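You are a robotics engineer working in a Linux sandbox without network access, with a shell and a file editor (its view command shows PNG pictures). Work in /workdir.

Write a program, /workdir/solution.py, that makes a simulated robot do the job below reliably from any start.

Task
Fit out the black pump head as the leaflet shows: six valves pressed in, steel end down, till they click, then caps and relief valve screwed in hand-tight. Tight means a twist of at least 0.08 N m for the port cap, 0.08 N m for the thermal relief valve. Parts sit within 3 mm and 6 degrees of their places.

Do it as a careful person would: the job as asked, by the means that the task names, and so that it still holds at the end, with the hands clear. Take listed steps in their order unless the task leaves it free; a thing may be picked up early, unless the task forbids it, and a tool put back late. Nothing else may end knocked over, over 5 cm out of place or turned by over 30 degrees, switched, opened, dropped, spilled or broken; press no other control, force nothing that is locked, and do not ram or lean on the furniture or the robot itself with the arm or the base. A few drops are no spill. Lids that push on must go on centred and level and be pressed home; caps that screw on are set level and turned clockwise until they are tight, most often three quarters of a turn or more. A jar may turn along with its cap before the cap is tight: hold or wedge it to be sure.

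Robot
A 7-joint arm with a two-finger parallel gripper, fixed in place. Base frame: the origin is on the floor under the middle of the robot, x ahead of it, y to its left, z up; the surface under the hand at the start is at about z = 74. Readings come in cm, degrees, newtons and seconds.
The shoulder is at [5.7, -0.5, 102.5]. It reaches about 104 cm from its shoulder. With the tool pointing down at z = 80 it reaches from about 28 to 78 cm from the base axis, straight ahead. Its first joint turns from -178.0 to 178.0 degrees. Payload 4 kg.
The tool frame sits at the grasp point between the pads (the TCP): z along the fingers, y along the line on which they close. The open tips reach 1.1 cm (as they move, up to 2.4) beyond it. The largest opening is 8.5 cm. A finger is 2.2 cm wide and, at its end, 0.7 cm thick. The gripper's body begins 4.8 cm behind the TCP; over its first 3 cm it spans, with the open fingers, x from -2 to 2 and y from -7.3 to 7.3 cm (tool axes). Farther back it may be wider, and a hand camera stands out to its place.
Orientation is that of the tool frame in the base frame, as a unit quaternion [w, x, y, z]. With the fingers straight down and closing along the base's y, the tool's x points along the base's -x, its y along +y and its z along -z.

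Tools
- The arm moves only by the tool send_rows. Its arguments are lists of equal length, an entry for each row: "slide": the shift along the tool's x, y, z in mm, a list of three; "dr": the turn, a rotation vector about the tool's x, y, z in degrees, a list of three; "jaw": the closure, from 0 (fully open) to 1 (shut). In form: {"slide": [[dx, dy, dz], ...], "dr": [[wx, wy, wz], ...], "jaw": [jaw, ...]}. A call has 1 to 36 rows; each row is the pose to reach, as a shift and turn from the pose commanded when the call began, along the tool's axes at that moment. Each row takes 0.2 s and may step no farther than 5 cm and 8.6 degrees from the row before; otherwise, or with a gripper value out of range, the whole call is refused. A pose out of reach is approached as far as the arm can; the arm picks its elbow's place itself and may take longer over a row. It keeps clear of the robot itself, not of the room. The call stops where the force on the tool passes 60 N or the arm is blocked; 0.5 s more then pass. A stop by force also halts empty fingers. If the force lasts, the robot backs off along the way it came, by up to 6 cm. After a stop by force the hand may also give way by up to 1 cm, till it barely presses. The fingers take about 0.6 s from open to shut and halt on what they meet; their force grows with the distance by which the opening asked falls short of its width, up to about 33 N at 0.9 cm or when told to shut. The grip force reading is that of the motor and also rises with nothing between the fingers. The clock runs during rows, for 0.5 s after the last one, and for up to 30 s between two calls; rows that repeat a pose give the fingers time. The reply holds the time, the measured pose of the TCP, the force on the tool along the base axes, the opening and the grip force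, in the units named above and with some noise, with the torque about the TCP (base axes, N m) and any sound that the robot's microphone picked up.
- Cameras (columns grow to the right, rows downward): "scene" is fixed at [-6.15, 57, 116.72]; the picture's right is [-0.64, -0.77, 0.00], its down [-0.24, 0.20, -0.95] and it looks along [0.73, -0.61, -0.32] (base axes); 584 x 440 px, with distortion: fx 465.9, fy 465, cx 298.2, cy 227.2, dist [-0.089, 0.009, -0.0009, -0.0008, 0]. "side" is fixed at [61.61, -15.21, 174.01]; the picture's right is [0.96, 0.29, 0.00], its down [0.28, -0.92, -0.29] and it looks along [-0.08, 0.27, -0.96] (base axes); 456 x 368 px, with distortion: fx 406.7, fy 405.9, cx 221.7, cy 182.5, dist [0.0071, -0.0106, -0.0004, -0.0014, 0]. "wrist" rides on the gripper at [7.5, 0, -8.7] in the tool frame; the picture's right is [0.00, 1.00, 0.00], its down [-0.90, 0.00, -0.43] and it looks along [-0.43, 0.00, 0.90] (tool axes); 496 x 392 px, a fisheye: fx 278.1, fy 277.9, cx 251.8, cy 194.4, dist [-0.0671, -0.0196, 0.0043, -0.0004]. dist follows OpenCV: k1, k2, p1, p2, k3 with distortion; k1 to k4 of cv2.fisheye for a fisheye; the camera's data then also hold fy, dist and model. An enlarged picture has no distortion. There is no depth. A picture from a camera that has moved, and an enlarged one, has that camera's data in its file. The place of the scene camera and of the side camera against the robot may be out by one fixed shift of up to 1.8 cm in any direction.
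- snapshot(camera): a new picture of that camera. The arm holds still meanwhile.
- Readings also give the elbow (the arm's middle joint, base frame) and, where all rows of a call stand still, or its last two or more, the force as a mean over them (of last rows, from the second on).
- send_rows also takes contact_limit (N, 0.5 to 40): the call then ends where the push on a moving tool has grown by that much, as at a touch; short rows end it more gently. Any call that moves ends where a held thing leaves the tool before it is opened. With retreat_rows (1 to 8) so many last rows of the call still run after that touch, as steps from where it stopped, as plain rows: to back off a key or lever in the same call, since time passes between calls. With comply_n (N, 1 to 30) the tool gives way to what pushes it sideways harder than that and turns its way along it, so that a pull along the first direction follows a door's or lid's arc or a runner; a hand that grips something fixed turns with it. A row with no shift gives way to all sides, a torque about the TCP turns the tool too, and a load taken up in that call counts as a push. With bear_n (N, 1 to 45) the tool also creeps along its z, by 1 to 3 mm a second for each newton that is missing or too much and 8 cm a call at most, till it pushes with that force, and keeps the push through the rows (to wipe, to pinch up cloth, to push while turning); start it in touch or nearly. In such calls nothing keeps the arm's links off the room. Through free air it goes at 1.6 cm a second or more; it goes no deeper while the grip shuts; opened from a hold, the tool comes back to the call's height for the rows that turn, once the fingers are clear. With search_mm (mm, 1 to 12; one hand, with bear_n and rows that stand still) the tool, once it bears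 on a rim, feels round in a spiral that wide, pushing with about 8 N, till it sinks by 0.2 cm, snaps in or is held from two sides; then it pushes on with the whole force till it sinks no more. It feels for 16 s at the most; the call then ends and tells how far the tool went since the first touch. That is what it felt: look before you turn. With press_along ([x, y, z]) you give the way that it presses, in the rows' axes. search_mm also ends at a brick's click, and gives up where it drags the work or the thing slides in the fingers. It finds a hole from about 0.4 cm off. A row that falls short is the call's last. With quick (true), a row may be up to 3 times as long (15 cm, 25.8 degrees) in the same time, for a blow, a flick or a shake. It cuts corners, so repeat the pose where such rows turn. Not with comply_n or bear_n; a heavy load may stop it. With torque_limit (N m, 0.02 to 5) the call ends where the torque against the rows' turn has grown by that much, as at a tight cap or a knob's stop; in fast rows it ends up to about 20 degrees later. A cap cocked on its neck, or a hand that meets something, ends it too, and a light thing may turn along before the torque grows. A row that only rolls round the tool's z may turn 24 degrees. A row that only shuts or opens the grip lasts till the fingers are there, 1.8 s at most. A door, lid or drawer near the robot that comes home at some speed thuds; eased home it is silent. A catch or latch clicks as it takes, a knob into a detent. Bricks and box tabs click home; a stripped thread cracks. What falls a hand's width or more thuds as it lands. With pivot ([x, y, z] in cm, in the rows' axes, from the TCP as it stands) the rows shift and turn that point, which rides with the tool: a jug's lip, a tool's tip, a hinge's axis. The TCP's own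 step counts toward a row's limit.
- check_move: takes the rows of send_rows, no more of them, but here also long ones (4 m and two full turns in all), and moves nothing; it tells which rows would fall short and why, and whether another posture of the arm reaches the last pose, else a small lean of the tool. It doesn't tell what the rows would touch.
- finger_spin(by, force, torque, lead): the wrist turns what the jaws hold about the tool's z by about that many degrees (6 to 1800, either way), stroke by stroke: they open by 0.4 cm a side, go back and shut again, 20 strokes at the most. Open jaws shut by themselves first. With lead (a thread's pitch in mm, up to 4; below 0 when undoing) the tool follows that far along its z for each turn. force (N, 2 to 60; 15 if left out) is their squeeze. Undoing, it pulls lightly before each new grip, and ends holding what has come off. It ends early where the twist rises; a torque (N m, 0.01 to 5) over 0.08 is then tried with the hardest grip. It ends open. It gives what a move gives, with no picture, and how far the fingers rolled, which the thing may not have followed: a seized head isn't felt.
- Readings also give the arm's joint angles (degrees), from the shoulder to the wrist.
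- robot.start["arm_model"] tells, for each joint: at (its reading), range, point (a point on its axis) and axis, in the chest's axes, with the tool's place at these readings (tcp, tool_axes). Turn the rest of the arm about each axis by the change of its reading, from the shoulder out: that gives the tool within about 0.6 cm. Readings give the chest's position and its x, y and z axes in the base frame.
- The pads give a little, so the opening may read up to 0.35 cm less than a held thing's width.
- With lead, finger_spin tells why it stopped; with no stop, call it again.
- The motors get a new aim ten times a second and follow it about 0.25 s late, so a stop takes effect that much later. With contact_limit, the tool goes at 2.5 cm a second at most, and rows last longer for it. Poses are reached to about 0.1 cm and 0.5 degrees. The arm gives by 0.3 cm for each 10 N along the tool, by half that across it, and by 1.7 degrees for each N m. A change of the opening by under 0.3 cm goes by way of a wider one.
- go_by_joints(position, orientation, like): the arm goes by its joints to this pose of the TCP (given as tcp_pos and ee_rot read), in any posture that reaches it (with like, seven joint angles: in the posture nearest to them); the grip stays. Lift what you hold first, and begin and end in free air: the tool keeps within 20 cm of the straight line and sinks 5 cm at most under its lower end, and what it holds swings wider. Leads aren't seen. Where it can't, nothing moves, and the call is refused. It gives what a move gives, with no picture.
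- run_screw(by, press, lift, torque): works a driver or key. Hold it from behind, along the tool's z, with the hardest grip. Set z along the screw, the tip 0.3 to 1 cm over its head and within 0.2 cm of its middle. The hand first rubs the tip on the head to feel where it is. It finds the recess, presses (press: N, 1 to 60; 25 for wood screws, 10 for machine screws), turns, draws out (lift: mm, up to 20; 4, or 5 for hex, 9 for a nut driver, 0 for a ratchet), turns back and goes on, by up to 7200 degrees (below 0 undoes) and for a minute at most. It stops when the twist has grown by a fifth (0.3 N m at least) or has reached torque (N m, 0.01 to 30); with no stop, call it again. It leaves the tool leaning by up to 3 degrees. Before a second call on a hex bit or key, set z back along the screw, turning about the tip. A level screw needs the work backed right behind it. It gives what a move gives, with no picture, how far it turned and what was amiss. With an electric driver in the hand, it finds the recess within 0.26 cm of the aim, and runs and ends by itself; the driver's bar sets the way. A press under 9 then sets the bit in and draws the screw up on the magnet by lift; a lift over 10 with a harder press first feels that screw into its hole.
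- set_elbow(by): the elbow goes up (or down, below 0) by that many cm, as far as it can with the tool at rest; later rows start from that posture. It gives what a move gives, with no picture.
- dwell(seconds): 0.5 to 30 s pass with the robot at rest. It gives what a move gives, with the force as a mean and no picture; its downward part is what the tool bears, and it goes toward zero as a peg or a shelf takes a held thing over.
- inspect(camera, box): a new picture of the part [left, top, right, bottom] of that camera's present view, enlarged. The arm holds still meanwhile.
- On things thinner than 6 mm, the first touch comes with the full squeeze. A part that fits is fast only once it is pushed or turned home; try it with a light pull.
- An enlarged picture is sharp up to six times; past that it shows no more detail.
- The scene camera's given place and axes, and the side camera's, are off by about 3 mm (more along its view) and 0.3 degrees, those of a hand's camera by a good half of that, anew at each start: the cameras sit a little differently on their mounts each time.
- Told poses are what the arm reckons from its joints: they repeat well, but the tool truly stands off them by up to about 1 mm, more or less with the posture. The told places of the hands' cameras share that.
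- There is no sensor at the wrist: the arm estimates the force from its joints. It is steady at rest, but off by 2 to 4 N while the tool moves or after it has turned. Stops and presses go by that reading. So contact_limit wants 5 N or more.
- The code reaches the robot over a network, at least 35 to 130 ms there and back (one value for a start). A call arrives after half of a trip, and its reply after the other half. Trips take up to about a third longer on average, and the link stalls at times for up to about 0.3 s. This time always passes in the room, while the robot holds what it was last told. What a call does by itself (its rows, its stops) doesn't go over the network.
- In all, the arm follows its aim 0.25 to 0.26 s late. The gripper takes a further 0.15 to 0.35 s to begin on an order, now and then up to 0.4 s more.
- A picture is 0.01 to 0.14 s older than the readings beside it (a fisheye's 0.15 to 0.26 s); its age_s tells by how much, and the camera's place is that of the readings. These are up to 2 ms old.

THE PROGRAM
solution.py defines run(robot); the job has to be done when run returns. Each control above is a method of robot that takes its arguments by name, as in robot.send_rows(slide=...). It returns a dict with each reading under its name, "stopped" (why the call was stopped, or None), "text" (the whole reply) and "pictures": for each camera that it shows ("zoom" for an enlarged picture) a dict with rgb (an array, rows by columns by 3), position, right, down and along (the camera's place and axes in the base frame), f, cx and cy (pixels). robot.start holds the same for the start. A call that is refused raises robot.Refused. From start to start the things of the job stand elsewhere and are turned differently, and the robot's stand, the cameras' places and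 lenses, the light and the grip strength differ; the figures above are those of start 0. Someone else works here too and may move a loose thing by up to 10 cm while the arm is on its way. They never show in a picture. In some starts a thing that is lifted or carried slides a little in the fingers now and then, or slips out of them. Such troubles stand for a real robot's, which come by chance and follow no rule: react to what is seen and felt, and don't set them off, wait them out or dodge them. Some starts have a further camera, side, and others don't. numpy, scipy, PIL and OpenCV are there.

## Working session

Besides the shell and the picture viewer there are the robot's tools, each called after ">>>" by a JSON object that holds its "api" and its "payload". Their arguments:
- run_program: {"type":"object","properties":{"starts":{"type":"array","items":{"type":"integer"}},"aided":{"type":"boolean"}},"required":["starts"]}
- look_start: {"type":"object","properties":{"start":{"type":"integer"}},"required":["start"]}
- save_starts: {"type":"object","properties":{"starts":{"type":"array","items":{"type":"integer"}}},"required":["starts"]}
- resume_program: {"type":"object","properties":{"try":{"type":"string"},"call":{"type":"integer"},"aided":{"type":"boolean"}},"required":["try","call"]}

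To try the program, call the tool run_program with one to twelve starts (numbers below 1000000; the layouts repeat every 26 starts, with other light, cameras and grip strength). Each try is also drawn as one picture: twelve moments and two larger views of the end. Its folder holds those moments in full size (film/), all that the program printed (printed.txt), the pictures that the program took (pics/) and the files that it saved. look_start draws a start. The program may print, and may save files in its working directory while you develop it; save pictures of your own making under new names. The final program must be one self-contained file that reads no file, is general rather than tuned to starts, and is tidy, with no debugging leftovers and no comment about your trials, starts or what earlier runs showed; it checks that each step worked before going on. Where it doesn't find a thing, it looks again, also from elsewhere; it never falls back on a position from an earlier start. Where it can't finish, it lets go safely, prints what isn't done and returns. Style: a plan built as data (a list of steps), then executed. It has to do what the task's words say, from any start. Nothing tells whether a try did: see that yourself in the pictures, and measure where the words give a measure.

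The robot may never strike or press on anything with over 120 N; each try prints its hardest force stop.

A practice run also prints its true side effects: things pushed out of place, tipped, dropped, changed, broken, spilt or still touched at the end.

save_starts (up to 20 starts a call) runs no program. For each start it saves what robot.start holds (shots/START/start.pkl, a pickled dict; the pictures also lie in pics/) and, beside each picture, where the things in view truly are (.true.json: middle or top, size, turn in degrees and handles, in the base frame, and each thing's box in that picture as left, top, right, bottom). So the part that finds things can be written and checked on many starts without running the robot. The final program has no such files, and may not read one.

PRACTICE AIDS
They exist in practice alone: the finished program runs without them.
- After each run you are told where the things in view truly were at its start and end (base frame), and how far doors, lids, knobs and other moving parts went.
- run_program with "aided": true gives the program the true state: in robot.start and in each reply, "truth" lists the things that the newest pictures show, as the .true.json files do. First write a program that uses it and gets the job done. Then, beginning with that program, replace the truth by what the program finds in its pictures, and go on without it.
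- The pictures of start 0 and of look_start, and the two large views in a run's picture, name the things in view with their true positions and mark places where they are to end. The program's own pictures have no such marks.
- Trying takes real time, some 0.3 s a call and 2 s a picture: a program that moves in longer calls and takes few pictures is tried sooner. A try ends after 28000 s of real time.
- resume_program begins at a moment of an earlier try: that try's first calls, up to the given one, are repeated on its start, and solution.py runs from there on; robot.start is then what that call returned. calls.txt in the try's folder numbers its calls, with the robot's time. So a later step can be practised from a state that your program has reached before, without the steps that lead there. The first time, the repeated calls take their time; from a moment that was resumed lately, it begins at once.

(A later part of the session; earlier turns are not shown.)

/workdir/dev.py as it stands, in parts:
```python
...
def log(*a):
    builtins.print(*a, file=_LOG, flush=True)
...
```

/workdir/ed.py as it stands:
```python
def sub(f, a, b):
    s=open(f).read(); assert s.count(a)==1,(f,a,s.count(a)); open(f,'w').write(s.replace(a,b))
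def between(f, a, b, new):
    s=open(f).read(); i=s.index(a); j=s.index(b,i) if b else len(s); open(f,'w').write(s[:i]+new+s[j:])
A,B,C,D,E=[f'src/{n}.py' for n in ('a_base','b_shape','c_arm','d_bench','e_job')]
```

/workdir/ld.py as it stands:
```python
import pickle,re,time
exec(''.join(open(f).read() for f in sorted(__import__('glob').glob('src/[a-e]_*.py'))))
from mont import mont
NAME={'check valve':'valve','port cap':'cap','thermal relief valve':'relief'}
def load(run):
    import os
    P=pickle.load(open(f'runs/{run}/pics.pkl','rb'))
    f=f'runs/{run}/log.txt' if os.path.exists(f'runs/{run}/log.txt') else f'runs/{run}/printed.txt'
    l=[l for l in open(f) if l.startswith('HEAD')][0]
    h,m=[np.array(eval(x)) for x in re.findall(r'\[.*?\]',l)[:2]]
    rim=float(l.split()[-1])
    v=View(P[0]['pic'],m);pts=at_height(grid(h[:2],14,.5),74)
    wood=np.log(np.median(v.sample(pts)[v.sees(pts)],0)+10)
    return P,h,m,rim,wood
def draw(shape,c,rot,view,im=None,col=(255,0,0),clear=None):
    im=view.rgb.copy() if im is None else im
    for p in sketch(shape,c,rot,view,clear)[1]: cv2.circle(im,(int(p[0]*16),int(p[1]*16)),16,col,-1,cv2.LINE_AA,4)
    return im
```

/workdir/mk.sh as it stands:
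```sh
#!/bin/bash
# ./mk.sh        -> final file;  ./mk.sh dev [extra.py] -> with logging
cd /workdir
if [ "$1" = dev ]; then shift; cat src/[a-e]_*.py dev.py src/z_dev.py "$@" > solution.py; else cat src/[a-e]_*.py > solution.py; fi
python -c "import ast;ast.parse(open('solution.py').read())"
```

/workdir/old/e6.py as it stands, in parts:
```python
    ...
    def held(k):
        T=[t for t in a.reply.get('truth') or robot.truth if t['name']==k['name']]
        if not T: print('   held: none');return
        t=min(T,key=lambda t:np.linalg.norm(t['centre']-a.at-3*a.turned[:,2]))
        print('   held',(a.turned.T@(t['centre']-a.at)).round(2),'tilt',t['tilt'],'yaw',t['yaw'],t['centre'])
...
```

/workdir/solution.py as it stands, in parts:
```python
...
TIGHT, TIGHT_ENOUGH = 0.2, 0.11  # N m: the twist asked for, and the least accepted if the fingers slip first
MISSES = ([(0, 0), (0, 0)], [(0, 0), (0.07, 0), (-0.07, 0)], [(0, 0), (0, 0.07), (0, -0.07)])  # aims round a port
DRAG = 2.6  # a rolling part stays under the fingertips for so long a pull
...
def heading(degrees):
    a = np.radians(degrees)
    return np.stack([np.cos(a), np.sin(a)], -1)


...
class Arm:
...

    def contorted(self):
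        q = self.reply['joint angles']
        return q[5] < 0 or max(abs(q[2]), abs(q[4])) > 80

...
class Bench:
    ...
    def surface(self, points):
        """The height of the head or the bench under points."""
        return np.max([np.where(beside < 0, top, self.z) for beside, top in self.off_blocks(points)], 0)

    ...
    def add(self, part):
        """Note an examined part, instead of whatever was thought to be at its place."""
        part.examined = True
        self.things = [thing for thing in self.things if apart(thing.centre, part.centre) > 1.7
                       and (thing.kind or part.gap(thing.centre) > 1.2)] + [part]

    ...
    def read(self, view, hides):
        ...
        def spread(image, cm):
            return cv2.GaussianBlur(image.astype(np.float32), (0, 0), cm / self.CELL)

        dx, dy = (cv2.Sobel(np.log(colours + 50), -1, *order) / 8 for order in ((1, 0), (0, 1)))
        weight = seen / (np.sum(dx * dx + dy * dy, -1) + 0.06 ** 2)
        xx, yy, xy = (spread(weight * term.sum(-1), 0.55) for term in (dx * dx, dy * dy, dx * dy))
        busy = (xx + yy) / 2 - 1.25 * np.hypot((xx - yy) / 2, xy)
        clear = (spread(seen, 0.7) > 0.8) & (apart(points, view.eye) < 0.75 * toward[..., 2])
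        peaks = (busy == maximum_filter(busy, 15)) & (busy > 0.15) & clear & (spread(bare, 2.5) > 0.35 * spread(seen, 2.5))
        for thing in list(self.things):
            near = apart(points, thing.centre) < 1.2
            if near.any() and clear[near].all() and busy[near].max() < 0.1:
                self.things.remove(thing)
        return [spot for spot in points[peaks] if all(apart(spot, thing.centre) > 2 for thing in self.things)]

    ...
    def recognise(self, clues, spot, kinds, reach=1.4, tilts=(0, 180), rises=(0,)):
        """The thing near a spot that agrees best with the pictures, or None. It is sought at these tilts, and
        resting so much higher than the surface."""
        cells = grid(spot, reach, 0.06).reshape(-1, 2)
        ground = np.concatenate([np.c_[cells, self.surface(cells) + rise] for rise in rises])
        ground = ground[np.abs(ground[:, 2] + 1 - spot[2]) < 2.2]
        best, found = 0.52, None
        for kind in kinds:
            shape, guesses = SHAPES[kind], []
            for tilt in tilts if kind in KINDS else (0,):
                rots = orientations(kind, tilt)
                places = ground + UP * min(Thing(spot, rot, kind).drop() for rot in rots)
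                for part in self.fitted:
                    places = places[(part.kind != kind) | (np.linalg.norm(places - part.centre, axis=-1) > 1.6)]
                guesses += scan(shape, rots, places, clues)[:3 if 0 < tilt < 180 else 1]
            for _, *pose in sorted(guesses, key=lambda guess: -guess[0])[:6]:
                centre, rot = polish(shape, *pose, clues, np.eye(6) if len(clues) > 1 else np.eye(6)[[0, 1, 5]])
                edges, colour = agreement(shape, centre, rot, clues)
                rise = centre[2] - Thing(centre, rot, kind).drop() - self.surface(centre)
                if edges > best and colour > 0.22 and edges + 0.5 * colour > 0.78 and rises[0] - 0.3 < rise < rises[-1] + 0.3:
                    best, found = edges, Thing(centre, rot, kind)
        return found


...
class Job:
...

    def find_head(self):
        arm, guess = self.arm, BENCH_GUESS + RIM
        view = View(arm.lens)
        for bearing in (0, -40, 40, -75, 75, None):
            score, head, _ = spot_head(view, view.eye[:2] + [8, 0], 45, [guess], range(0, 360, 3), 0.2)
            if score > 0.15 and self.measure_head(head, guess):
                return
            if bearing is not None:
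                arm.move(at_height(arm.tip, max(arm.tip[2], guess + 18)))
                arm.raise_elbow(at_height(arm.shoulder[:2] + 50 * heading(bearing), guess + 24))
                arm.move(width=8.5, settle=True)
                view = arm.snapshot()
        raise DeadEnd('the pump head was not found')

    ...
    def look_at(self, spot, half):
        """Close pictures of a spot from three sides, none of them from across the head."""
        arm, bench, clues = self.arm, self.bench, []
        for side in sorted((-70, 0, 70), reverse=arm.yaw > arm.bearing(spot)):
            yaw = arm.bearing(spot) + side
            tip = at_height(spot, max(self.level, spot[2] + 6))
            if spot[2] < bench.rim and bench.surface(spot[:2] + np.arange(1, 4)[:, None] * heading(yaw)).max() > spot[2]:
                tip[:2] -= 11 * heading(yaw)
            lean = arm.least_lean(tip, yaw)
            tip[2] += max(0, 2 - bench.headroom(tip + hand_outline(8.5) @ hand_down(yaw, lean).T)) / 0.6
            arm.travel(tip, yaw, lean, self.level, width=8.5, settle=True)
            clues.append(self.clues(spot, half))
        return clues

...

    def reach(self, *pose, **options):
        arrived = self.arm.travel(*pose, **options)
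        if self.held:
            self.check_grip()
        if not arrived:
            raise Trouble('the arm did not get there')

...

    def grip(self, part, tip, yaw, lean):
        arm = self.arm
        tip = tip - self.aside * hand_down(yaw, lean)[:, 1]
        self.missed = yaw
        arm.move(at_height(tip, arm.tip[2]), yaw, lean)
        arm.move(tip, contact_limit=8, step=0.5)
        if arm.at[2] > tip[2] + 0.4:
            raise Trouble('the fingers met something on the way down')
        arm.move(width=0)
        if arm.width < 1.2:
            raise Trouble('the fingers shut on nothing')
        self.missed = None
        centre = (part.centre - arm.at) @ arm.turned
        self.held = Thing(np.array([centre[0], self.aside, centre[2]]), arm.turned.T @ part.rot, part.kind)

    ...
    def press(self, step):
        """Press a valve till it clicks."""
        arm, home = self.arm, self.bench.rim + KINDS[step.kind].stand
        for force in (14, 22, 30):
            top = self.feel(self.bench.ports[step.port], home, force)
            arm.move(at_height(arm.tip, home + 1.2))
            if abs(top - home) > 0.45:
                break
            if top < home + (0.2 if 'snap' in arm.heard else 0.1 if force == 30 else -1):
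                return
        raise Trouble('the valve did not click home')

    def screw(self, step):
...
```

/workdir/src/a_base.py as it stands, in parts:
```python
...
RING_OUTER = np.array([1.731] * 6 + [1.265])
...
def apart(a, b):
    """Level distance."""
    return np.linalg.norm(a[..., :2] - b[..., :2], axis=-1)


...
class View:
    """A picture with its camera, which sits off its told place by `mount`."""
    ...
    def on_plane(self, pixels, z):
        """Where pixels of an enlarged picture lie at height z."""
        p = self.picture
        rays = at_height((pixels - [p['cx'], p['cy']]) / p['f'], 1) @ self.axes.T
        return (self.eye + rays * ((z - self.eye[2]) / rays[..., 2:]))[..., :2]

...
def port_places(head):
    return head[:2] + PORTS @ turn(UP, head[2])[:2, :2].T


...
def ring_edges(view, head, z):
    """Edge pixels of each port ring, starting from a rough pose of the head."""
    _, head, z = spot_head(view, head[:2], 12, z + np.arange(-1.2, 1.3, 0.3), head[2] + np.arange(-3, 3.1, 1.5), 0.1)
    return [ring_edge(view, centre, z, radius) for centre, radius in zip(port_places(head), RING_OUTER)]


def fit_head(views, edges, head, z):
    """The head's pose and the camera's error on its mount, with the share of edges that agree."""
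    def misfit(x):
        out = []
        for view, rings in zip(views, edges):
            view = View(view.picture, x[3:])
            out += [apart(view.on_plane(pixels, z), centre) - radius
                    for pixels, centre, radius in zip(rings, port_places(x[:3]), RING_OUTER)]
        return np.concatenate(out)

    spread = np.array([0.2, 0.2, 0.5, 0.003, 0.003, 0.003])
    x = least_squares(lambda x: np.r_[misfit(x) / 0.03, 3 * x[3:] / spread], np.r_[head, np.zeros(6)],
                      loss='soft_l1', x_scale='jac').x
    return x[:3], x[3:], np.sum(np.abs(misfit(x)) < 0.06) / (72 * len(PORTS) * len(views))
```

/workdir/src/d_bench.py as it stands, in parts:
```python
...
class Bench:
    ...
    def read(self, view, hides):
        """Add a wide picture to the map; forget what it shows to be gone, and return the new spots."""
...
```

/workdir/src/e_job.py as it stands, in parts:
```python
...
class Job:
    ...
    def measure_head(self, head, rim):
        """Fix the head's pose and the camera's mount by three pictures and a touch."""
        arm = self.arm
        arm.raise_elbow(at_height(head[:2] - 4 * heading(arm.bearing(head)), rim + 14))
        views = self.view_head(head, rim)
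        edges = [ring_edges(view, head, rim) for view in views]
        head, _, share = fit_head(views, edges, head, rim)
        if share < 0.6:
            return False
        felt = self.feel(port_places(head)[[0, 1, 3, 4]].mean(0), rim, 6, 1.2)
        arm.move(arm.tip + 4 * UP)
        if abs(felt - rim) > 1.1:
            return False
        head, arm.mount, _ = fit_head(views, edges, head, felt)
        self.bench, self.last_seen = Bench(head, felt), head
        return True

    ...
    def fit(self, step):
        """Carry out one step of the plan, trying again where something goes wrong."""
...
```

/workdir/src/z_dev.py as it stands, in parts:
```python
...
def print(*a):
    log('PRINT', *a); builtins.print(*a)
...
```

View /tmp/m.png

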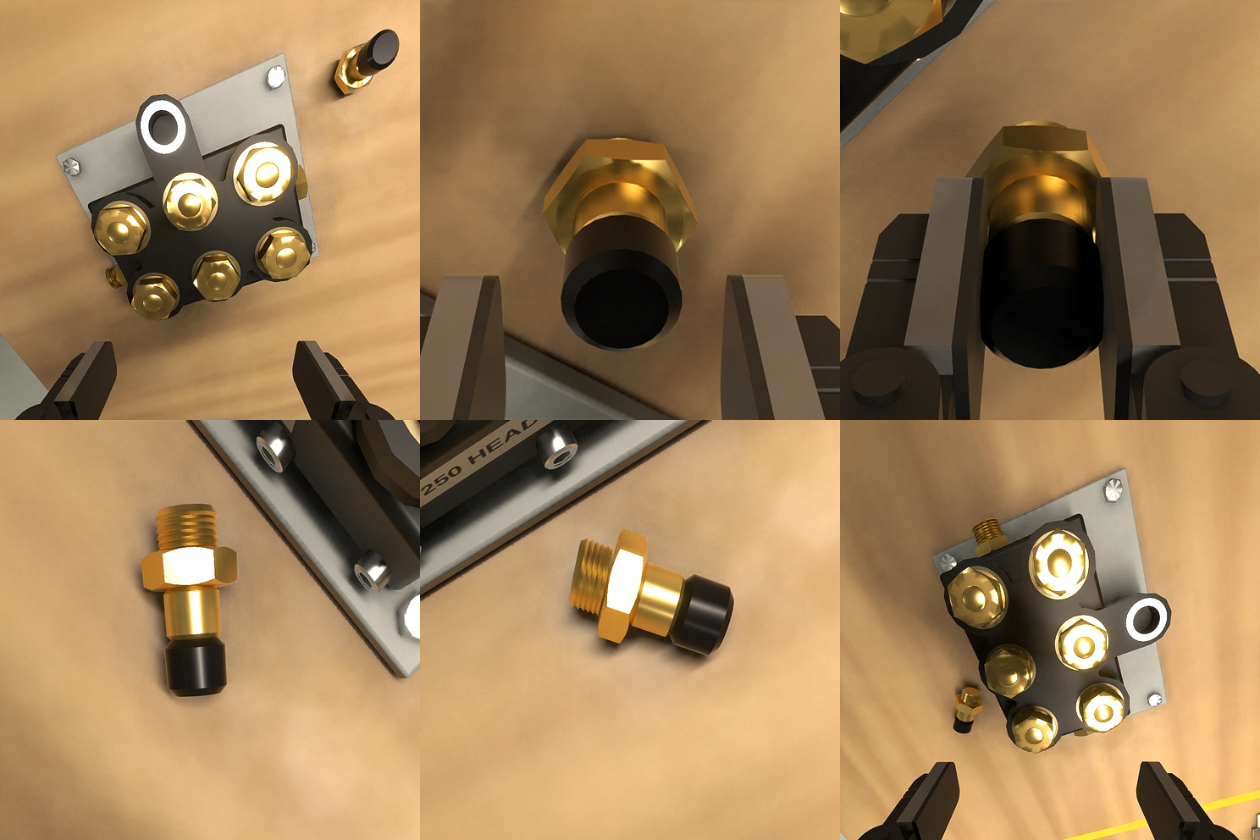

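```bash
cd /workdir && cat > e1.py <<'EOF'
exec(open('ed.py').read())
between(A, "def fit_head(", None, '''def fit_head(views, edges, head, z):
    """The head's pose and the camera's error on its mount, with the share of edges that agree on the worst ring."""
    def misfits(x):
        moved = [View(view.picture, x[3:]) for view in views]
        return [np.concatenate([apart(view.on_plane(pixels, z), centre) - radius for view, pixels in zip(moved, ring)])
                for ring, centre, radius in zip(zip(*edges), port_places(x[:3]), RING_OUTER)]

    spread = np.array([0.2, 0.2, 0.5, 0.003, 0.003, 0.003])
    x = least_squares(lambda x: np.r_[np.concatenate(misfits(x)) / 0.03, 3 * x[3:] / spread], np.r_[head, np.zeros(6)],
                      loss='soft_l1', x_scale='jac').x
    return x[:3], x[3:], min(np.sum(np.abs(misfit) < 0.06) for misfit in misfits(x)) / (72 * len(views))


''')
sub(E, """        edges = [ring_edges(view, head, rim) for view in views]
        head, _, share = fit_head(views, edges, head, rim)
        if share < 0.6:
""", """        fits = []
        for guess in (head, head + [0, 0, 180]):  # only the relief port tells the two apart
            edges = [ring_edges(view, guess, rim) for view in views]
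            fits.append((edges, *fit_head(views, edges, guess, rim)))
        edges, head, _, share = max(fits, key=lambda fit: fit[-1])
        if share < 0.45:
""")
EOF
tail -c 200 src/a_base.py | od -c | tail -3; python e1.py; cat > t30.py <<'EOF'
exec(open('ld.py').read())
import glob,sys
for d in sorted(glob.glob('runs/01[2-9]_start*/log.txt'))[int(sys.argv[1])::2]:
    run=d.split('/')[1]
    try: P,h,m,rim,_=load(run)
    except Exception as e: continue
    V=[View(p['pic']) for p in P if 'view_head' in p['tag'] or 'measure_head' in p['tag']][:3]
    out=[]
    for f in (0,180):
        g=h+[0.3,-0.2,f+1]
        e=[ring_edges(v,g,79.8) for v in V]; out.append(round(fit_head(V,e,g,79.8)[2],2))
    print(run[1:3]+'/'+run[9:],*out,end=' | ',flush=True)
EOF
(OMP_NUM_THREADS=1 timeout 550 python t30.py 0 > /tmp/o0 & OMP_NUM_THREADS=1 timeout 550 python t30.py 1 > /tmp/o1; wait); cat /tmp/o0 /tmp/o1
```

```text
0000260   (   P   O   R   T   S   )       *       l   e   n   (   v   i
0000300   e   w   s   )   )  \n  \n  \n
0000310
12/39 1.0 0.31 | 12/41 1.0 0.25 | 12/43 1.0 0.28 | 12/45 1.0 0.29 | 12/47 1.0 0.28 | 12/49 1.0 0.27 | 13/52 1.0 0.23 | 13/54 1.0 0.3 | 13/56 1.0 0.31 | 13/58 1.0 0.25 | 13/60 1.0 0.28 | 13/62 0.98 0.25 | 14/52 1.0 0.3 | 14/60 1.0 0.32 | 15/53 1.0 0.25 | 15/56 1.0 0.37 | 15/58 1.0 0.31 | 16/64 1.0 0.19 | 16/66 1.0 0.26 | 18/64 1.0 0.21 | 18/66 1.0 0.31 | 19/68 1.0 0.26 | 19/70 1.0 0.31 | 19/72 1.0 0.26 | 19/74 1.0 0.29 | 19/76 1.0 0.25 | 19/78 1.0 0.24 | 12/40 1.0 0.33 | 12/42 1.0 0.25 | 12/44 0.99 0.27 | 12/46 1.0 0.28 | 12/48 1.0 0.32 | 12/50 1.0 0.34 | 13/53 1.0 0.26 | 13/55 1.0 0.19 | 13/57 1.0 0.28 | 13/59 1.0 0.3 | 13/61 1.0 0.2 | 13/63 1.0 0.27 | 14/55 1.0 0.28 | 14/63 1.0 0.28 | 15/54 1.0 0.21 | 15/57 1.0 0.27 | 15/59 1.0 0.26 | 16/65 1.0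 0.26 | 16/67 1.0 0.3 | 18/65 1.0 0.26 | 18/67 1.0 0.27 | 19/69 0.26 1.0 | 19/71 1.0 0.24 | 19/73 1.0 0.31 | 19/75 1.0 0.32 | 19/77 1.0 0.35 | 19/79 1.0 0.24 | 
```

```bash
cd /workdir && cat > e1.py <<'EOF'
exec(open('ed.py').read())
sub(E, "if share < 0.45:", "if share < 0.6:")
sub(E, """            if spot[2] < bench.rim and bench.surface(spot[:2] + np.arange(1, 4)[:, None] * heading(yaw)).max() > spot[2]:
""", """            sight = spot[:2] + np.arange(1, 4)[:, None] * heading(yaw)
            if spot[2] < bench.rim and bench.surface(sight).max() > spot[2]:
""")
sub(E, """            if abs(top - home) > 0.45:
                break
            if top < home + (0.2 if 'snap' in arm.heard else 0.1 if force == 30 else -1):
                return
""", """            if abs(top - home) > 0.45:
                break
            clicked, bottomed = 'snap' in arm.heard and top < home + 0.2, force == PRESSES[-1] and top < home + 0.1
            if clicked or bottomed:
                return
""")
sub(E, "for force in (14, 22, 30):", "for force in PRESSES:")
sub(A, "MISSES = (", "PRESSES = (14, 22, 30)  # N, tried in turn on a valve\nMISSES = (")
sub(D, """        peaks = (busy == maximum_filter(busy, 15)) & (busy > 0.15) & clear & (spread(bare, 2.5) > 0.35 * spread(seen, 2.5))
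""", """        on_wood = spread(bare, 2.5) > 0.35 * spread(seen, 2.5)
        peaks = (busy == maximum_filter(busy, 15)) & (busy > 0.15) & clear & on_wood
""")
sub(D, """                if edges > best and colour > 0.22 and edges + 0.5 * colour > 0.78 and rises[0] - 0.3 < rise < rises[-1] + 0.3:
""", """                rests = rises[0] - 0.3 < rise < rises[-1] + 0.3
                if rests and edges > best and colour > 0.22 and edges + 0.5 * colour > 0.78:
""")
sub(C, """    def contorted(self):
""", """    def contorted(self):
        \"\"\"Whether the joints have drifted far from the elbow-up posture.\"\"\"
""")
sub(E, """    def reach(self, *pose, **options):
""", """    def reach(self, *pose, **options):
        \"\"\"Travel to a pose, and check that the hand got there with what it held.\"\"\"
""")
sub(E, """    def grip(self, part, tip, yaw, lean):
""", """    def grip(self, part, tip, yaw, lean):
        \"\"\"Go down round a part and shut the fingers on it.\"\"\"
""")
sub(E, """    def find_head(self):
""", """    def find_head(self):
        \"\"\"Look for the head from where the hand is, then from other places.\"\"\"
""")
EOF
python e1.py; awk 'length>120{print FILENAME": "FNR": "length}' src/[a-e]*.py; ./mk.sh; wc -l solution.py; python - <<'EOF'
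import ast,builtins,re
s=open('/workdir/solution.py').read(); t=ast.parse(s)
defs=set(); uses=set()
for n in ast.walk(t):
    if isinstance(n,(ast.FunctionDef,ast.ClassDef)): defs.add(n.name)
    elif isinstance(n,ast.Name): (defs if isinstance(n.ctx,ast.Store) else uses).add(n.id)
    elif isinstance(n,ast.arg): defs.add(n.arg)
    elif isinstance(n,ast.alias): defs.add((n.asname or n.name).split('.')[0])
    elif isinstance(n,ast.ExceptHandler) and n.name: defs.add(n.name)
attrs={n.attr for n in ast.walk(t) if isinstance(n,ast.Attribute) and isinstance(n.ctx,ast.Load)}
stored={n.attr for n in ast.walk(t) if isinstance(n,ast.Attribute) and isinstance(n.ctx,ast.Store)}
print('undefined',uses-defs-set(dir(builtins))); print('unused',defs-uses-attrs, stored-attrs); print(re.findall(r'truth|open\(|pickle',s))
EOF
```

```text
1174 solution.py
undefined set()
unused {'__init__', 'run', '_', 'press', 'screw'} set()
[]
```

>>> {"api": "run_program", "payload": {"starts": [80,81,82,83,84,85,86,87,88,89,90,95]}}

```text
start 80: the program ran to its end; ended at 1167 s after 383 calls; force stops 0; side effects: none; picture: runs/020_start80/film.png
truly, at the start (base frame, cm): check valve middle [30.7, 40.9, 75.2], turned 61.0 degrees; check valve middle [36.6, 52.4, 75.2], turned 119.0 degrees; check valve middle [56.9, 29.8, 75.2], turned 78.0 degrees; check valve middle [29.6, 32.4, 75.2], turned -129.0 degrees; check valve middle [46.6, 62.2, 75.2], turned -161.0 degrees; check valve middle [42.0, 50.7, 75.2], turned 155.0 degrees; port cap middle [43.7, 19.2, 75.1], turned 11.0 degrees; port cap middle [58.9, 56.3, 75.1], turned 169.0 degrees; port cap middle [58.5, 22.1, 75.1], turned -57.0 degrees; port cap middle [45.9, 54.1, 75.1], turned -150.0 degrees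; port cap middle [53.4, 49.9, 75.1], turned -74.0 degrees; port cap middle [67.6, 36.5, 75.1], turned -23.0 degrees; thermal relief valve middle [52.0, 19.3, 76.1], turned -54.0 degrees
truly, at the end (base frame, cm): check valve middle [47.6, 42.4, 79.5], turned 92.0 degrees; check valve middle [47.9, 35.6, 79.5], turned 59.0 degrees; check valve middle [41.1, 35.9, 79.5], turned 135.0 degrees; check valve middle [44.6, 32.3, 79.5], turned 177.0 degrees; check valve middle [51.1, 38.8, 79.5], turned 142.0 degrees; check valve middle [44.3, 39.1, 79.5], turned -169.0 degrees; port cap middle [47.6, 42.4, 80.1], turned 60.0 degrees; port cap middle [51.1, 38.8, 80.1], turned 150.0 degrees; port cap middle [44.6, 32.3, 80.1], turned -89.0 degrees; port cap middle [44.3, 39.1, 80.1], turned -120.0 degrees; port cap middle [41.1, 35.9, 80.1], turned -60.0 degrees; port cap middle [47.9, 35.6, 80.1], turned -29.0 degrees; thermal relief valve middle [41.4, 42.1, 81.1], turned -148.0 degrees; valve leaflet middle [24.6, 62.2, 87.3], turned 50.0 degrees; ceramic plunger middle [61.9, 60.8, 75.5], turned -130.0 degrees; plunger nut middle [57.9, 65.3, 74.6], turned -130.0 degrees
truly, parts that move: light switch rocker turns from -7 (shut) to 7 (open) degrees: 7 at the start, 7 to 7 on the way, 7 at the end
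thermal relief valve at port 7: the part slipped out of the fingers; trying again
All parts are fitted.

start 81: the program ran to its end; ended at 1127 s after 337 calls; force stops 0; side effects: none; picture: runs/020_start81/film.png
truly, at the start (base frame, cm): check valve middle [51.0, -1.5, 75.2], turned -155.0 degrees; check valve middle [40.5, -16.1, 75.2], turned -1.0 degrees; check valve middle [41.2, -7.3, 75.2], turned 162.0 degrees; check valve middle [65.6, -7.1, 75.2], turned 12.0 degrees; check valve middle [65.2, -1.2, 75.2], turned -45.0 degrees; check valve middle [44.8, -18.2, 75.2], turned 164.0 degrees; port cap middle [42.4, -29.6, 75.1], turned -27.0 degrees; port cap middle [67.0, -33.7, 75.1], turned 132.0 degrees; port cap middle [70.2, -11.8, 75.1], turned 28.0 degrees; port cap middle [49.5, -32.3, 75.1], turned -22.0 degrees; port cap middle [47.6, -42.8, 75.1], turned -106.0 degrees; port cap middle [67.7, -27.6, 75.1], turned 0.0 degrees; thermal relief valve middle [56.7, -1.3, 76.1], turned -54.0 degrees
truly, at the end (base frame, cm): check valve middle [51.3, -19.0, 79.5], turned 148.0 degrees; check valve middle [56.3, -19.0, 79.5], turned -22.0 degrees; check valve middle [51.3, -14.4, 79.5], turned 127.0 degrees; check valve middle [56.3, -23.6, 79.5], turned -27.0 degrees; check valve middle [51.3, -23.6, 79.5], turned -89.0 degrees; check valve middle [56.3, -14.4, 79.5], turned 134.0 degrees; port cap middle [56.3, -19.0, 80.1], turned -15.0 degrees; port cap middle [51.3, -19.0, 80.1], turned 46.0 degrees; port cap middle [51.3, -14.4, 80.1], turned -14.0 degrees; port cap middle [56.3, -14.4, 80.1], turned -15.0 degrees; port cap middle [51.3, -23.6, 80.1], turned -134.0 degrees; port cap middle [56.3, -23.6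, 80.1], turned -15.0 degrees; thermal relief valve middle [60.5, -19.0, 81.1], turned -97.0 degrees; valve leaflet middle [85.4, -24.4, 87.3], turned -85.0 degrees; ceramic plunger middle [59.2, -46.7, 75.5], turned 95.0 degrees; plunger nut middle [65.2, -47.1, 74.6], turned 95.0 degrees
truly, parts that move: light switch rocker turns from -7 (shut) to 7 (open) degrees: 7 at the start, 7 to 7 on the way, 7 at the end
All parts are fitted.

start 82: the program ran to its end; ended at 1097 s after 331 calls; force stops 0; side effects: none; picture: runs/020_start82/film.png
truly, at the start (base frame, cm): check valve middle [47.8, 14.6, 75.2], turned -85.0 degrees; check valve middle [75.2, 33.0, 75.2], turned -45.0 degrees; check valve middle [61.3, 40.5, 75.2], turned 80.0 degrees; check valve middle [52.0, 35.9, 75.2], turned 133.0 degrees; check valve middle [72.3, 29.1, 75.2], turned -29.0 degrees; check valve middle [78.9, 28.4, 75.2], turned 29.0 degrees; port cap middle [52.5, 2.1, 75.1], turned -12.0 degrees; port cap middle [71.8, 10.7, 75.1], turned 18.0 degrees; port cap middle [46.7, 19.6, 75.1], turned 136.0 degrees; port cap middle [55.2, 9.8, 75.1], turned 5.0 degrees; port cap middle [46.6, 31.2, 75.1], turned -103.0 degrees; port cap middle [73.5, 20.3, 75.1], turned 43.0 degrees; thermal relief valve middle [68.2, 37.3, 76.1], turned 116.0 degrees
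truly, at the end (base frame, cm): check valve middle [63.6, 23.1, 79.5], turned -135.0 degrees; check valve middle [56.8, 22.8, 79.5], turned -71.0 degrees; check valve middle [53.5, 26.1, 79.5], turned 43.0 degrees; check valve middle [57.1, 29.6, 79.5], turned 84.0 degrees; check valve middle [60.3, 26.4, 79.5], turned -52.0 degrees; check valve middle [60.0, 19.6, 79.5], turned 8.0 degrees; port cap middle [60.0, 19.6, 80.1], turned -29.0 degrees; port cap middle [56.8, 22.8, 80.1], turned 30.0 degrees; port cap middle [57.1, 29.6, 80.1], turned 90.0 degrees; port cap middle [63.6, 23.1, 80.1], turned -29.0 degrees; port cap middle [60.3, 26.4, 80.1], turned -150.0 degrees; port cap middle [53.5, 26.1, 80.1], turned 30.0 degrees; thermal relief valve middle [63.3, 29.3, 81.1], turned 87.0 degrees; valve leaflet middle [83.9, 46.0, 87.3], turned -53.0 degrees; ceramic plunger middle [82.0, 8.8, 75.5], turned 140.0 degrees; plunger nut middle [86.5, 12.8, 74.6], turned 140.0 degrees
All parts are fitted.

start 83: the program ran to its end; ended at 1146 s after 338 calls; force stops 0; side effects: none; picture: runs/020_start83/film.png
truly, at the start (base frame, cm): check valve middle [62.2, 11.7, 75.2], turned 59.0 degrees; check valve middle [51.5, 10.8, 75.2], turned 143.0 degrees; check valve middle [75.6, 35.5, 75.2], turned 145.0 degrees; check valve middle [43.6, 35.8, 75.2], turned 179.0 degrees; check valve middle [50.3, 18.4, 75.2], turned -24.0 degrees; check valve middle [41.6, 28.2, 75.2], turned 21.0 degrees; port cap middle [53.9, 6.0, 75.1], turned -154.0 degrees; port cap middle [74.4, 16.8, 75.1], turned 179.0 degrees; port cap middle [33.2, 27.1, 75.1], turned 115.0 degrees; port cap middle [84.4, 21.3, 75.1], turned 101.0 degrees; port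 cap middle [70.1, 36.8, 75.1], turned 133.0 degrees; port cap middle [66.5, 1.3, 75.1], turned -41.0 degrees; thermal relief valve middle [69.5, 30.9, 76.1], turned -46.0 degrees
truly, at the end (base frame, cm): check valve middle [60.3, 26.4, 79.5], turned 67.0 degrees; check valve middle [63.6, 23.1, 79.5], turned 138.0 degrees; check valve middle [60.0, 19.6, 79.5], turned 118.0 degrees; check valve middle [56.8, 22.8, 79.5], turned 135.0 degrees; check valve middle [57.1, 29.6, 79.5], turned -46.0 degrees; check valve middle [53.5, 26.1, 79.5], turned -17.0 degrees; port cap middle [63.6, 23.1, 80.1], turned -150.0 degrees; port cap middle [60.3, 26.4, 80.1], turned 150.0 degrees; port cap middle [56.8, 22.8, 80.1], turned 30.0 degrees; port cap middle [60.0, 19.6, 80.1], turned 90.0 degrees; port cap middle [57.1, 29.6, 80.1], turned 90.0 degrees; port cap middle [53.5, 26.1, 80.1], turned -30.0 degrees; thermal relief valve middle [63.3, 29.3, 81.1], turned -72.0 degrees; valve leaflet middle [87.3, 43.6, 87.3], turned -49.0 degrees; ceramic plunger middle [82.0, 8.8, 75.5], turned 140.0 degrees; plunger nut middle [86.5, 12.8, 74.6], turned 140.0 degrees
All parts are fitted.

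start 84: the program ran to its end; ended at 1205 s after 400 calls; force stops 0; side effects: none; picture: runs/020_start84/film.png
truly, at the start (base frame, cm): check valve middle [43.6, 3.4, 75.2], turned 99.0 degrees; check valve middle [69.4, 24.5, 75.2], turned 120.0 degrees; check valve middle [80.3, 16.7, 75.2], turned -53.0 degrees; check valve middle [47.5, 9.1, 75.2], turned -158.0 degrees; check valve middle [55.1, -2.4, 75.2], turned -128.0 degrees; check valve middle [59.5, 32.6, 75.2], turned 175.0 degrees; port cap middle [78.0, 3.9, 75.1], turned 7.0 degrees; port cap middle [56.4, -13.2, 75.1], turned -105.0 degrees; port cap middle [82.6, 11.3, 75.1], turned -48.0 degrees; port cap middle [74.9, 8.6, 75.1], turned -45.0 degrees; port cap middle [52.2, 12.1, 75.1], turned 144.0 degrees; port cap middle [77.8, -13.2, 75.1], turned -87.0 degrees; thermal relief valve middle [46.4, 17.0, 76.1], turned 42.0 degrees
truly, at the end (base frame, cm): check valve middle [63.6, 9.0, 79.5], turned 95.0 degrees; check valve middle [60.6, 19.0, 79.5], turned 100.0 degrees; check valve middle [57.1, 15.5, 79.5], turned -66.0 degrees; check valve middle [63.9, 15.8, 79.5], turned -161.0 degrees; check valve middle [67.1, 12.5, 79.5], turned -127.0 degrees; check valve middle [60.3, 12.2, 79.5], turned 143.0 degrees; port cap middle [67.1, 12.5, 80.1], turned 30.0 degrees; port cap middle [60.3, 12.2, 80.1], turned -90.0 degrees; port cap middle [57.1, 15.5, 80.1], turned -30.0 degrees; port cap middle [63.9, 15.8, 80.1], turned -30.0 degrees; port cap middle [60.6, 19.0, 80.1], turned 90.0 degrees; port cap middle [63.6, 9.0, 80.1], turned -90.0 degrees; thermal relief valve middle [66.8, 18.7, 81.1], turned 19.0 degrees; valve leaflet middle [83.7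, 37.0, 87.3], turned -44.0 degrees; ceramic plunger middle [85.5, -1.8, 75.5], turned 140.0 degrees; plunger nut middle [90.0, 2.2, 74.6], turned 140.0 degrees
truly, parts that move: light switch rocker turns from -7 (shut) to 7 (open) degrees: 7 at the start, 7 to 7 on the way, 7 at the end
valve at port 2: the part is not where it was; trying again
All parts are fitted.

start 85: the program ran to its end; ended at 1297 s after 445 calls; force stops 0; side effects: none; picture: runs/020_start85/film.png
truly, at the start (base frame, cm): check valve middle [36.5, -33.2, 75.2], turned 137.0 degrees; check valve middle [57.9, -11.3, 75.2], turned 36.0 degrees; check valve middle [51.3, -9.0, 75.2], turned -84.0 degrees; check valve middle [70.7, -8.9, 75.2], turned 146.0 degrees; check valve middle [59.3, -6.7, 75.2], turned -139.0 degrees; check valve middle [66.2, -3.1, 75.2], turned -21.0 degrees; port cap middle [68.7, -35.4, 75.1], turned 91.0 degrees; port cap middle [54.4, -40.0, 75.1], turned 106.0 degrees; port cap middle [61.8, -44.9, 75.1], turned 16.0 degrees; port cap middle [42.7, -31.7, 75.1], turned -168.0 degrees; port cap middle [41.8, -19.3, 75.1], turned 38.0 degrees; port cap middle [68.2, -45.7, 75.1], turned 46.0 degrees; thermal relief valve middle [45.6, -13.2, 76.1], turned 42.0 degrees
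truly, at the end (base frame, cm): check valve middle [51.3, -19.4, 79.5], turned 139.0 degrees; check valve middle [56.3, -19.4, 79.5], turned -6.0 degrees; check valve middle [56.3, -24.0, 79.5], turned -118.0 degrees; check valve middle [51.3, -24.0, 79.5], turned 110.0 degrees; check valve middle [56.3, -28.6, 79.5], turned -178.0 degrees; check valve middle [51.3, -28.6, 79.5], turned 6.0 degrees; port cap middle [51.3, -19.4, 80.1], turned 105.0 degrees; port cap middle [56.3, -28.6, 80.1], turned 105.0 degrees; port cap middle [51.3, -24.0, 80.1], turned -14.0 degrees; port cap middle [56.3, -24.0, 80.1], turned 166.0 degrees; port cap middle [56.3, -19.4, 80.1], turned 45.0 degrees; port cap middle [51.3, -28.6, 80.1], turned 46.0 degrees; thermal relief valve middle [60.5, -24.0, 81.1], turned 16.0 degrees; valve leaflet middle [87.9, -27.5, 87.3], turned -83.0 degrees; ceramic plunger middle [59.2, -51.7, 75.5], turned 95.0 degrees; plunger nut middle [65.2, -52.1, 74.6], turned 95.0 degrees
port cap at port 5: the part slipped out of the fingers; trying again
port cap at port 5: the part is not where it was; trying again
All parts are fitted.

start 86: the program ran to its end; ended at 1114 s after 328 calls; force stops 0; side effects: none; picture: runs/020_start86/film.png
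truly, at the start (base frame, cm): check valve middle [44.9, -27.0, 75.2], turned -35.0 degrees; check valve middle [63.0, -13.0, 75.2], turned 38.0 degrees; check valve middle [39.5, -17.1, 75.2], turned 153.0 degrees; check valve middle [69.5, -24.5, 75.2], turned -61.0 degrees; check valve middle [65.2, -33.0, 75.2], turned 42.0 degrees; check valve middle [45.1, -12.0, 75.2], turned 5.0 degrees; port cap middle [53.9, -43.2, 75.1], turned 81.0 degrees; port cap middle [68.7, -39.9, 75.1], turned 98.0 degrees; port cap middle [36.0, -29.5, 75.1], turned -95.0 degrees; port cap middle [41.8, -34.5, 75.1], turned -38.0 degrees; port cap middle [62.4, -39.3, 75.1], turned 10.0 degrees; port cap middle [35.3, -36.6, 75.1], turned 158.0 degrees; thermal relief valve middle [57.3, -6.4, 76.1], turned 152.0 degrees; oil seal middle [59.8, -39.7, 74.4], turned 114.0 degrees; ceramic plunger middle [59.2, -51.7, 75.5], turned 95.0 degrees; oil seal middle [52.5, -57.9, 74.4], turned 138.0 degrees
truly, at the end (base frame, cm): check valve middle [56.3, -19.4, 79.5], turned -63.0 degrees; check valve middle [56.3, -24.0, 79.5], turned 87.0 degrees; check valve middle [51.3, -28.6, 79.5], turned 136.0 degrees; check valve middle [51.3, -24.0, 79.5], turned -86.0 degrees; check valve middle [56.3, -28.6, 79.5], turned 17.0 degrees; check valve middle [51.3, -19.4, 79.5], turned -24.0 degrees; port cap middle [51.3, -19.4, 80.1], turned 105.0 degrees; port cap middle [51.3, -24.0, 80.1], turned 105.0 degrees; port cap middle [56.3, -28.6, 80.1], turned -76.0 degrees; port cap middle [56.3, -19.4, 80.1], turned -15.0 degrees; port cap middle [56.3, -24.0, 80.1], turned -15.0 degrees; port cap middle [51.3, -28.6, 80.1], turned 165.0 degrees; thermal relief valve middle [60.5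, -24.0, 81.1], turned 115.0 degrees; oil seal middle [59.8, -39.7, 74.4], turned 114.0 degrees; valve leaflet middle [86.6, -25.6, 87.3], turned -99.0 degrees; ceramic plunger middle [59.2, -51.7, 75.5], turned 95.0 degrees
All parts are fitted.

start 87: the program ran to its end; ended at 1098 s after 337 calls; force stops 0; side effects: none; picture: runs/020_start87/film.png
truly, at the start (base frame, cm): check valve middle [49.2, -16.6, 75.2], turned -144.0 degrees; check valve middle [50.4, -25.1, 75.2], turned 70.0 degrees; check valve middle [42.9, -24.5, 75.2], turned -167.0 degrees; check valve middle [71.4, -7.3, 75.2], turned 81.0 degrees; check valve middle [53.6, 3.6, 75.2], turned -109.0 degrees; check valve middle [48.6, -3.3, 75.2], turned 153.0 degrees; port cap middle [61.8, -27.9, 75.1], turned -144.0 degrees; port cap middle [73.9, -22.9, 75.1], turned 70.0 degrees; port cap middle [77.1, -9.3, 75.1], turned -11.0 degrees; port cap middle [35.8, -16.6, 75.1], turned 17.0 degrees; port cap middle [68.2, -31.5, 75.1], turned 153.0 degrees; port cap middle [43.1, -29.2, 75.1], turned -94.0 degrees; thermal relief valve middle [53.2, -2.0, 76.1], turned 36.0 degrees
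truly, at the end (base frame, cm): check valve middle [61.3, -9.4, 79.5], turned -167.0 degrees; check valve middle [61.3, -14.0, 79.5], turned 34.0 degrees; check valve middle [56.3, -18.6, 79.5], turned -158.0 degrees; check valve middle [61.3, -18.6, 79.5], turned 42.0 degrees; check valve middle [56.3, -14.0, 79.5], turned -157.0 degrees; check valve middle [56.3, -9.4, 79.5], turned 114.0 degrees; port cap middle [61.3, -9.4, 80.1], turned -134.0 degrees; port cap middle [61.3, -14.0, 80.1], turned 45.0 degrees; port cap middle [61.3, -18.6, 80.1], turned -74.0 degrees; port cap middle [56.3, -18.6, 80.1], turned -15.0 degrees; port cap middle [56.3, -9.4, 80.1], turned 166.0 degrees; port cap middle [56.3, -14.0, 80.1], turned -75.0 degrees; thermal relief valve middle [65.5, -14.0, 81.1], turned 14.0 degrees; valve leaflet middle [92.7, -22.4, 87.3], turned -88.0 degrees; ceramic plunger middle [64.2, -41.7, 75.5], turned 95.0 degrees; plunger nut middle [70.2, -42.1, 74.6], turned 95.0 degrees
All parts are fitted.

start 88: the program ran to its end; ended at 1109 s after 336 calls; force stops 0; side effects: none; picture: runs/020_start88/film.png
truly, at the start (base frame, cm): check valve middle [42.1, -22.4, 75.2], turned -97.0 degrees; check valve middle [55.6, -35.7, 75.2], turned 9.0 degrees; check valve middle [60.8, -36.8, 75.2], turned -126.0 degrees; check valve middle [49.6, -4.9, 75.2], turned 86.0 degrees; check valve middle [42.3, -16.6, 75.2], turned 118.0 degrees; check valve middle [55.4, -4.5, 75.2], turned 52.0 degrees; port cap middle [43.2, -36.8, 75.1], turned -63.0 degrees; port cap middle [49.5, -39.8, 75.1], turned -19.0 degrees; port cap middle [37.0, -38.1, 75.1], turned -62.0 degrees; port cap middle [59.6, -10.7, 75.1],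 turned -143.0 degrees; port cap middle [37.9, -50.2, 75.1], turned 161.0 degrees; port cap middle [65.8, -37.9, 75.1], turned -152.0 degrees; thermal relief valve middle [65.3, -12.7, 76.1], turned -71.0 degrees
truly, at the end (base frame, cm): check valve middle [56.3, -19.4, 79.5], turned -112.0 degrees; check valve middle [56.3, -24.0, 79.5], turned 30.0 degrees; check valve middle [51.3, -19.4, 79.5], turned -137.0 degrees; check valve middle [51.3, -28.6, 79.5], turned 47.0 degrees; check valve middle [56.3, -28.6, 79.5], turned 96.0 degrees; check valve middle [51.3, -24.0, 79.5], turned 12.0 degrees; port cap middle [56.3, -28.6, 80.1], turned -74.0 degrees; port cap middle [56.3, -24.0, 80.1], turned -15.0 degrees; port cap middle [51.3, -24.0, 80.1], turned -74.0 degrees; port cap middle [56.3, -19.4, 80.1], turned 165.0 degrees; port cap middle [51.3, -28.6, 80.1], turned 165.0 degrees; port cap middle [51.3, -19.4, 80.1], turned -135.0 degrees; thermal relief valve middle [60.5, -24.0, 81.1], turned -104.0 degrees; valve leaflet middle [87.0, -30.8, 87.3], turned -82.0 degrees; ceramic plunger middle [59.2, -51.7, 75.5], turned 95.0 degrees; plunger nut middle [65.2, -52.1, 74.6], turned 95.0 degrees
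All parts are fitted.

start 89: the program ran to its end; ended at 1107 s after 330 calls; force stops 0; side effects: none; picture: runs/020_start89/film.png
truly, at the start (base frame, cm): check valve middle [39.8, 41.0, 75.2], turned -81.0 degrees; check valve middle [44.3, 33.3, 75.2], turned -29.0 degrees; check valve middle [44.2, 39.3, 75.2], turned -31.0 degrees; check valve middle [58.1, 54.2, 75.2], turned -34.0 degrees; check valve middle [51.7, 52.6, 75.2], turned 90.0 degrees; check valve middle [51.2, 23.7, 75.2], turned 14.0 degrees; port cap middle [57.1, 49.1, 75.1], turned 37.0 degrees; port cap middle [78.9, 21.5, 75.1], turned 53.0 degrees; port cap middle [72.9, 37.2, 75.1], turned -82.0 degrees; port cap middle [40.2, 26.1, 75.1], turned 172.0 degrees; port cap middle [60.6, 12.9, 75.1], turned 53.0 degrees; port cap middle [64.9, 19.4, 75.1], turned -43.0 degrees; thermal relief valve middle [51.3, 41.9, 76.1], turned -50.0 degrees; oil seal middle [77.5, 10.9, 74.4], turned 140.0 degrees; ceramic plunger middle [82.0, 15.9, 75.5], turned 140.0 degrees
truly, at the end (base frame, cm): check valve middle [53.5, 33.2, 79.5], turned -133.0 degrees; check valve middle [60.3, 33.4, 79.5], turned -72.0 degrees; check valve middle [63.6, 30.2, 79.5], turned -75.0 degrees; check valve middle [60.0, 26.7, 79.5], turned -80.0 degrees; check valve middle [56.8, 29.9, 79.5], turned 12.0 degrees; check valve middle [57.1, 36.7, 79.5], turned -15.0 degrees; port cap middle [63.6, 30.2, 80.1], turned -30.0 degrees; port cap middle [60.0, 26.7, 80.1], turned 31.0 degrees; port cap middle [60.3, 33.4, 80.1], turned -90.0 degrees; port cap middle [56.8, 29.9, 80.1], turned 151.0 degrees; port cap middle [53.5, 33.2, 80.1], turned 30.0 degrees; port cap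 middle [57.1, 36.7, 80.1], turned -90.0 degrees; thermal relief valve middle [63.3, 36.4, 81.1], turned -133.0 degrees; valve leaflet middle [84.7, 53.6, 87.3], turned -37.0 degrees; ceramic plunger middle [82.0, 15.9, 75.5], turned 140.0 degrees; plunger nut middle [86.5, 19.9, 74.6], turned 140.0 degrees
All parts are fitted.

start 90: the program ran to its end; ended at 1111 s after 335 calls; force stops 0; side effects: none; picture: runs/020_start90/film.png
truly, at the start (base frame, cm): check valve middle [45.1, -30.0, 75.2], turned 45.0 degrees; check valve middle [34.6, -12.5, 75.2], turned -76.0 degrees; check valve middle [38.6, -15.1, 75.2], turned 57.0 degrees; check valve middle [45.7, -38.7, 75.2], turned -80.0 degrees; check valve middle [70.6, -26.7, 75.2], turned 55.0 degrees; check valve middle [44.5, -22.3, 75.2], turned 95.0 degrees; port cap middle [40.6, -36.7, 75.1], turned 147.0 degrees; port cap middle [52.0, -41.3, 75.1], turned 156.0 degrees; port cap middle [39.1, -21.0, 75.1], turned -155.0 degrees; port cap middle [68.7, -38.3, 75.1], turned -140.0 degrees; port cap middle [69.4, -32.2, 75.1], turned 32.0 degrees; port cap middle [38.9, -44.9, 75.1], turned 137.0 degrees; thermal relief valve middle [59.4, -10.6, 76.1], turned -165.0 degrees
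truly, at the end (base frame, cm): check valve middle [56.3, -24.0, 79.5], turned 18.0 degrees; check valve middle [51.3, -28.6, 79.5], turned -97.0 degrees; check valve middle [51.3, -24.0, 79.5], turned 66.0 degrees; check valve middle [56.3, -28.6, 79.5], turned -81.0 degrees; check valve middle [51.3, -19.4, 79.5], turned 32.0 degrees; check valve middle [56.3, -19.4, 79.5], turned 70.0 degrees; port cap middle [51.3, -19.4, 80.1], turned 166.0 degrees; port cap middle [56.3, -24.0, 80.1], turned 166.0 degrees; port cap middle [56.3, -19.4, 80.1], turned -134.0 degrees; port cap middle [51.3, -24.0, 80.1], turned -135.0 degrees; port cap middle [56.3, -28.6, 80.1], turned -14.0 degrees; port cap middle [51.3, -28.6, 80.1], turned 166.0 degrees; thermal relief valve middle [60.5, -24.0, 81.1], turned 161.0 degrees; valve leaflet middle [88.8, -24.9, 87.3], turned -79.0 degrees; ceramic plunger middle [59.2, -51.7, 75.5], turned 95.0 degrees; plunger nut middle [65.2, -52.1, 74.6], turned 95.0 degrees
truly, parts that move: light switch rocker turns from -7 (shut) to 7 (open) degrees: 7 at the start, 7 to 7 on the way, 7 at the end
All parts are fitted.

start 95: the program ran to its end; ended at 1099 s after 335 calls; force stops 0; side effects: none; picture: runs/020_start95/film.png
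truly, at the start (base frame, cm): check valve middle [70.8, -8.8, 75.2], turned 12.0 degrees; check valve middle [52.2, -3.6, 75.2], turned -137.0 degrees; check valve middle [66.4, 1.7, 75.2], turned -16.0 degrees; check valve middle [47.5, -5.6, 75.2], turned -2.0 degrees; check valve middle [69.5, -21.0, 75.2], turned -169.0 degrees; check valve middle [73.5, -17.7, 75.2], turned -97.0 degrees; port cap middle [76.3, -9.2, 75.1], turned 73.0 degrees; port cap middle [74.3, -25.8, 75.1], turned -176.0 degrees; port cap middle [42.5, -36.6, 75.1], turned -160.0 degrees; port cap middle [48.0, -25.1, 75.1], turned 37.0 degrees; port cap middle [40.8, -18.7, 75.1], turned -172.0 degrees; port cap middle [74.6, -37.8, 75.1], turned 177.0 degrees; thermal relief valve middle [65.0, -31.8, 76.1], turned 147.0 degrees
truly, at the end (base frame, cm): check valve middle [61.3, -23.6, 79.5], turned -27.0 degrees; check valve middle [56.3, -14.4, 79.5], turned -179.0 degrees; check valve middle [56.3, -23.6, 79.5], turned -62.0 degrees; check valve middle [56.3, -19.0, 79.5], turned -38.0 degrees; check valve middle [61.3, -14.4, 79.5], turned 145.0 degrees; check valve middle [61.3, -19.0, 79.5], turned -127.0 degrees; port cap middle [56.3, -14.4, 80.1], turned 45.0 degrees; port cap middle [61.3, -19.0, 80.1], turned 165.0 degrees; port cap middle [56.3, -19.0, 80.1], turned -135.0 degrees; port cap middle [61.3, -14.4, 80.1], turned 45.0 degrees; port cap middle [61.3, -23.6, 80.1], turned 165.0 degrees; port cap middle [56.3, -23.6, 80.1], turned 165.0 degrees; thermal relief valve middle [65.5, -19.0, 81.1], turned 133.0 degrees; valve leaflet middle [91.5, -25.2, 87.3], turned -84.0 degrees; ceramic plunger middle [64.2, -46.7, 75.5], turned 95.0 degrees; plunger nut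 middle [70.2, -47.1, 74.6], turned 95.0 degrees
All parts are fitted.
```

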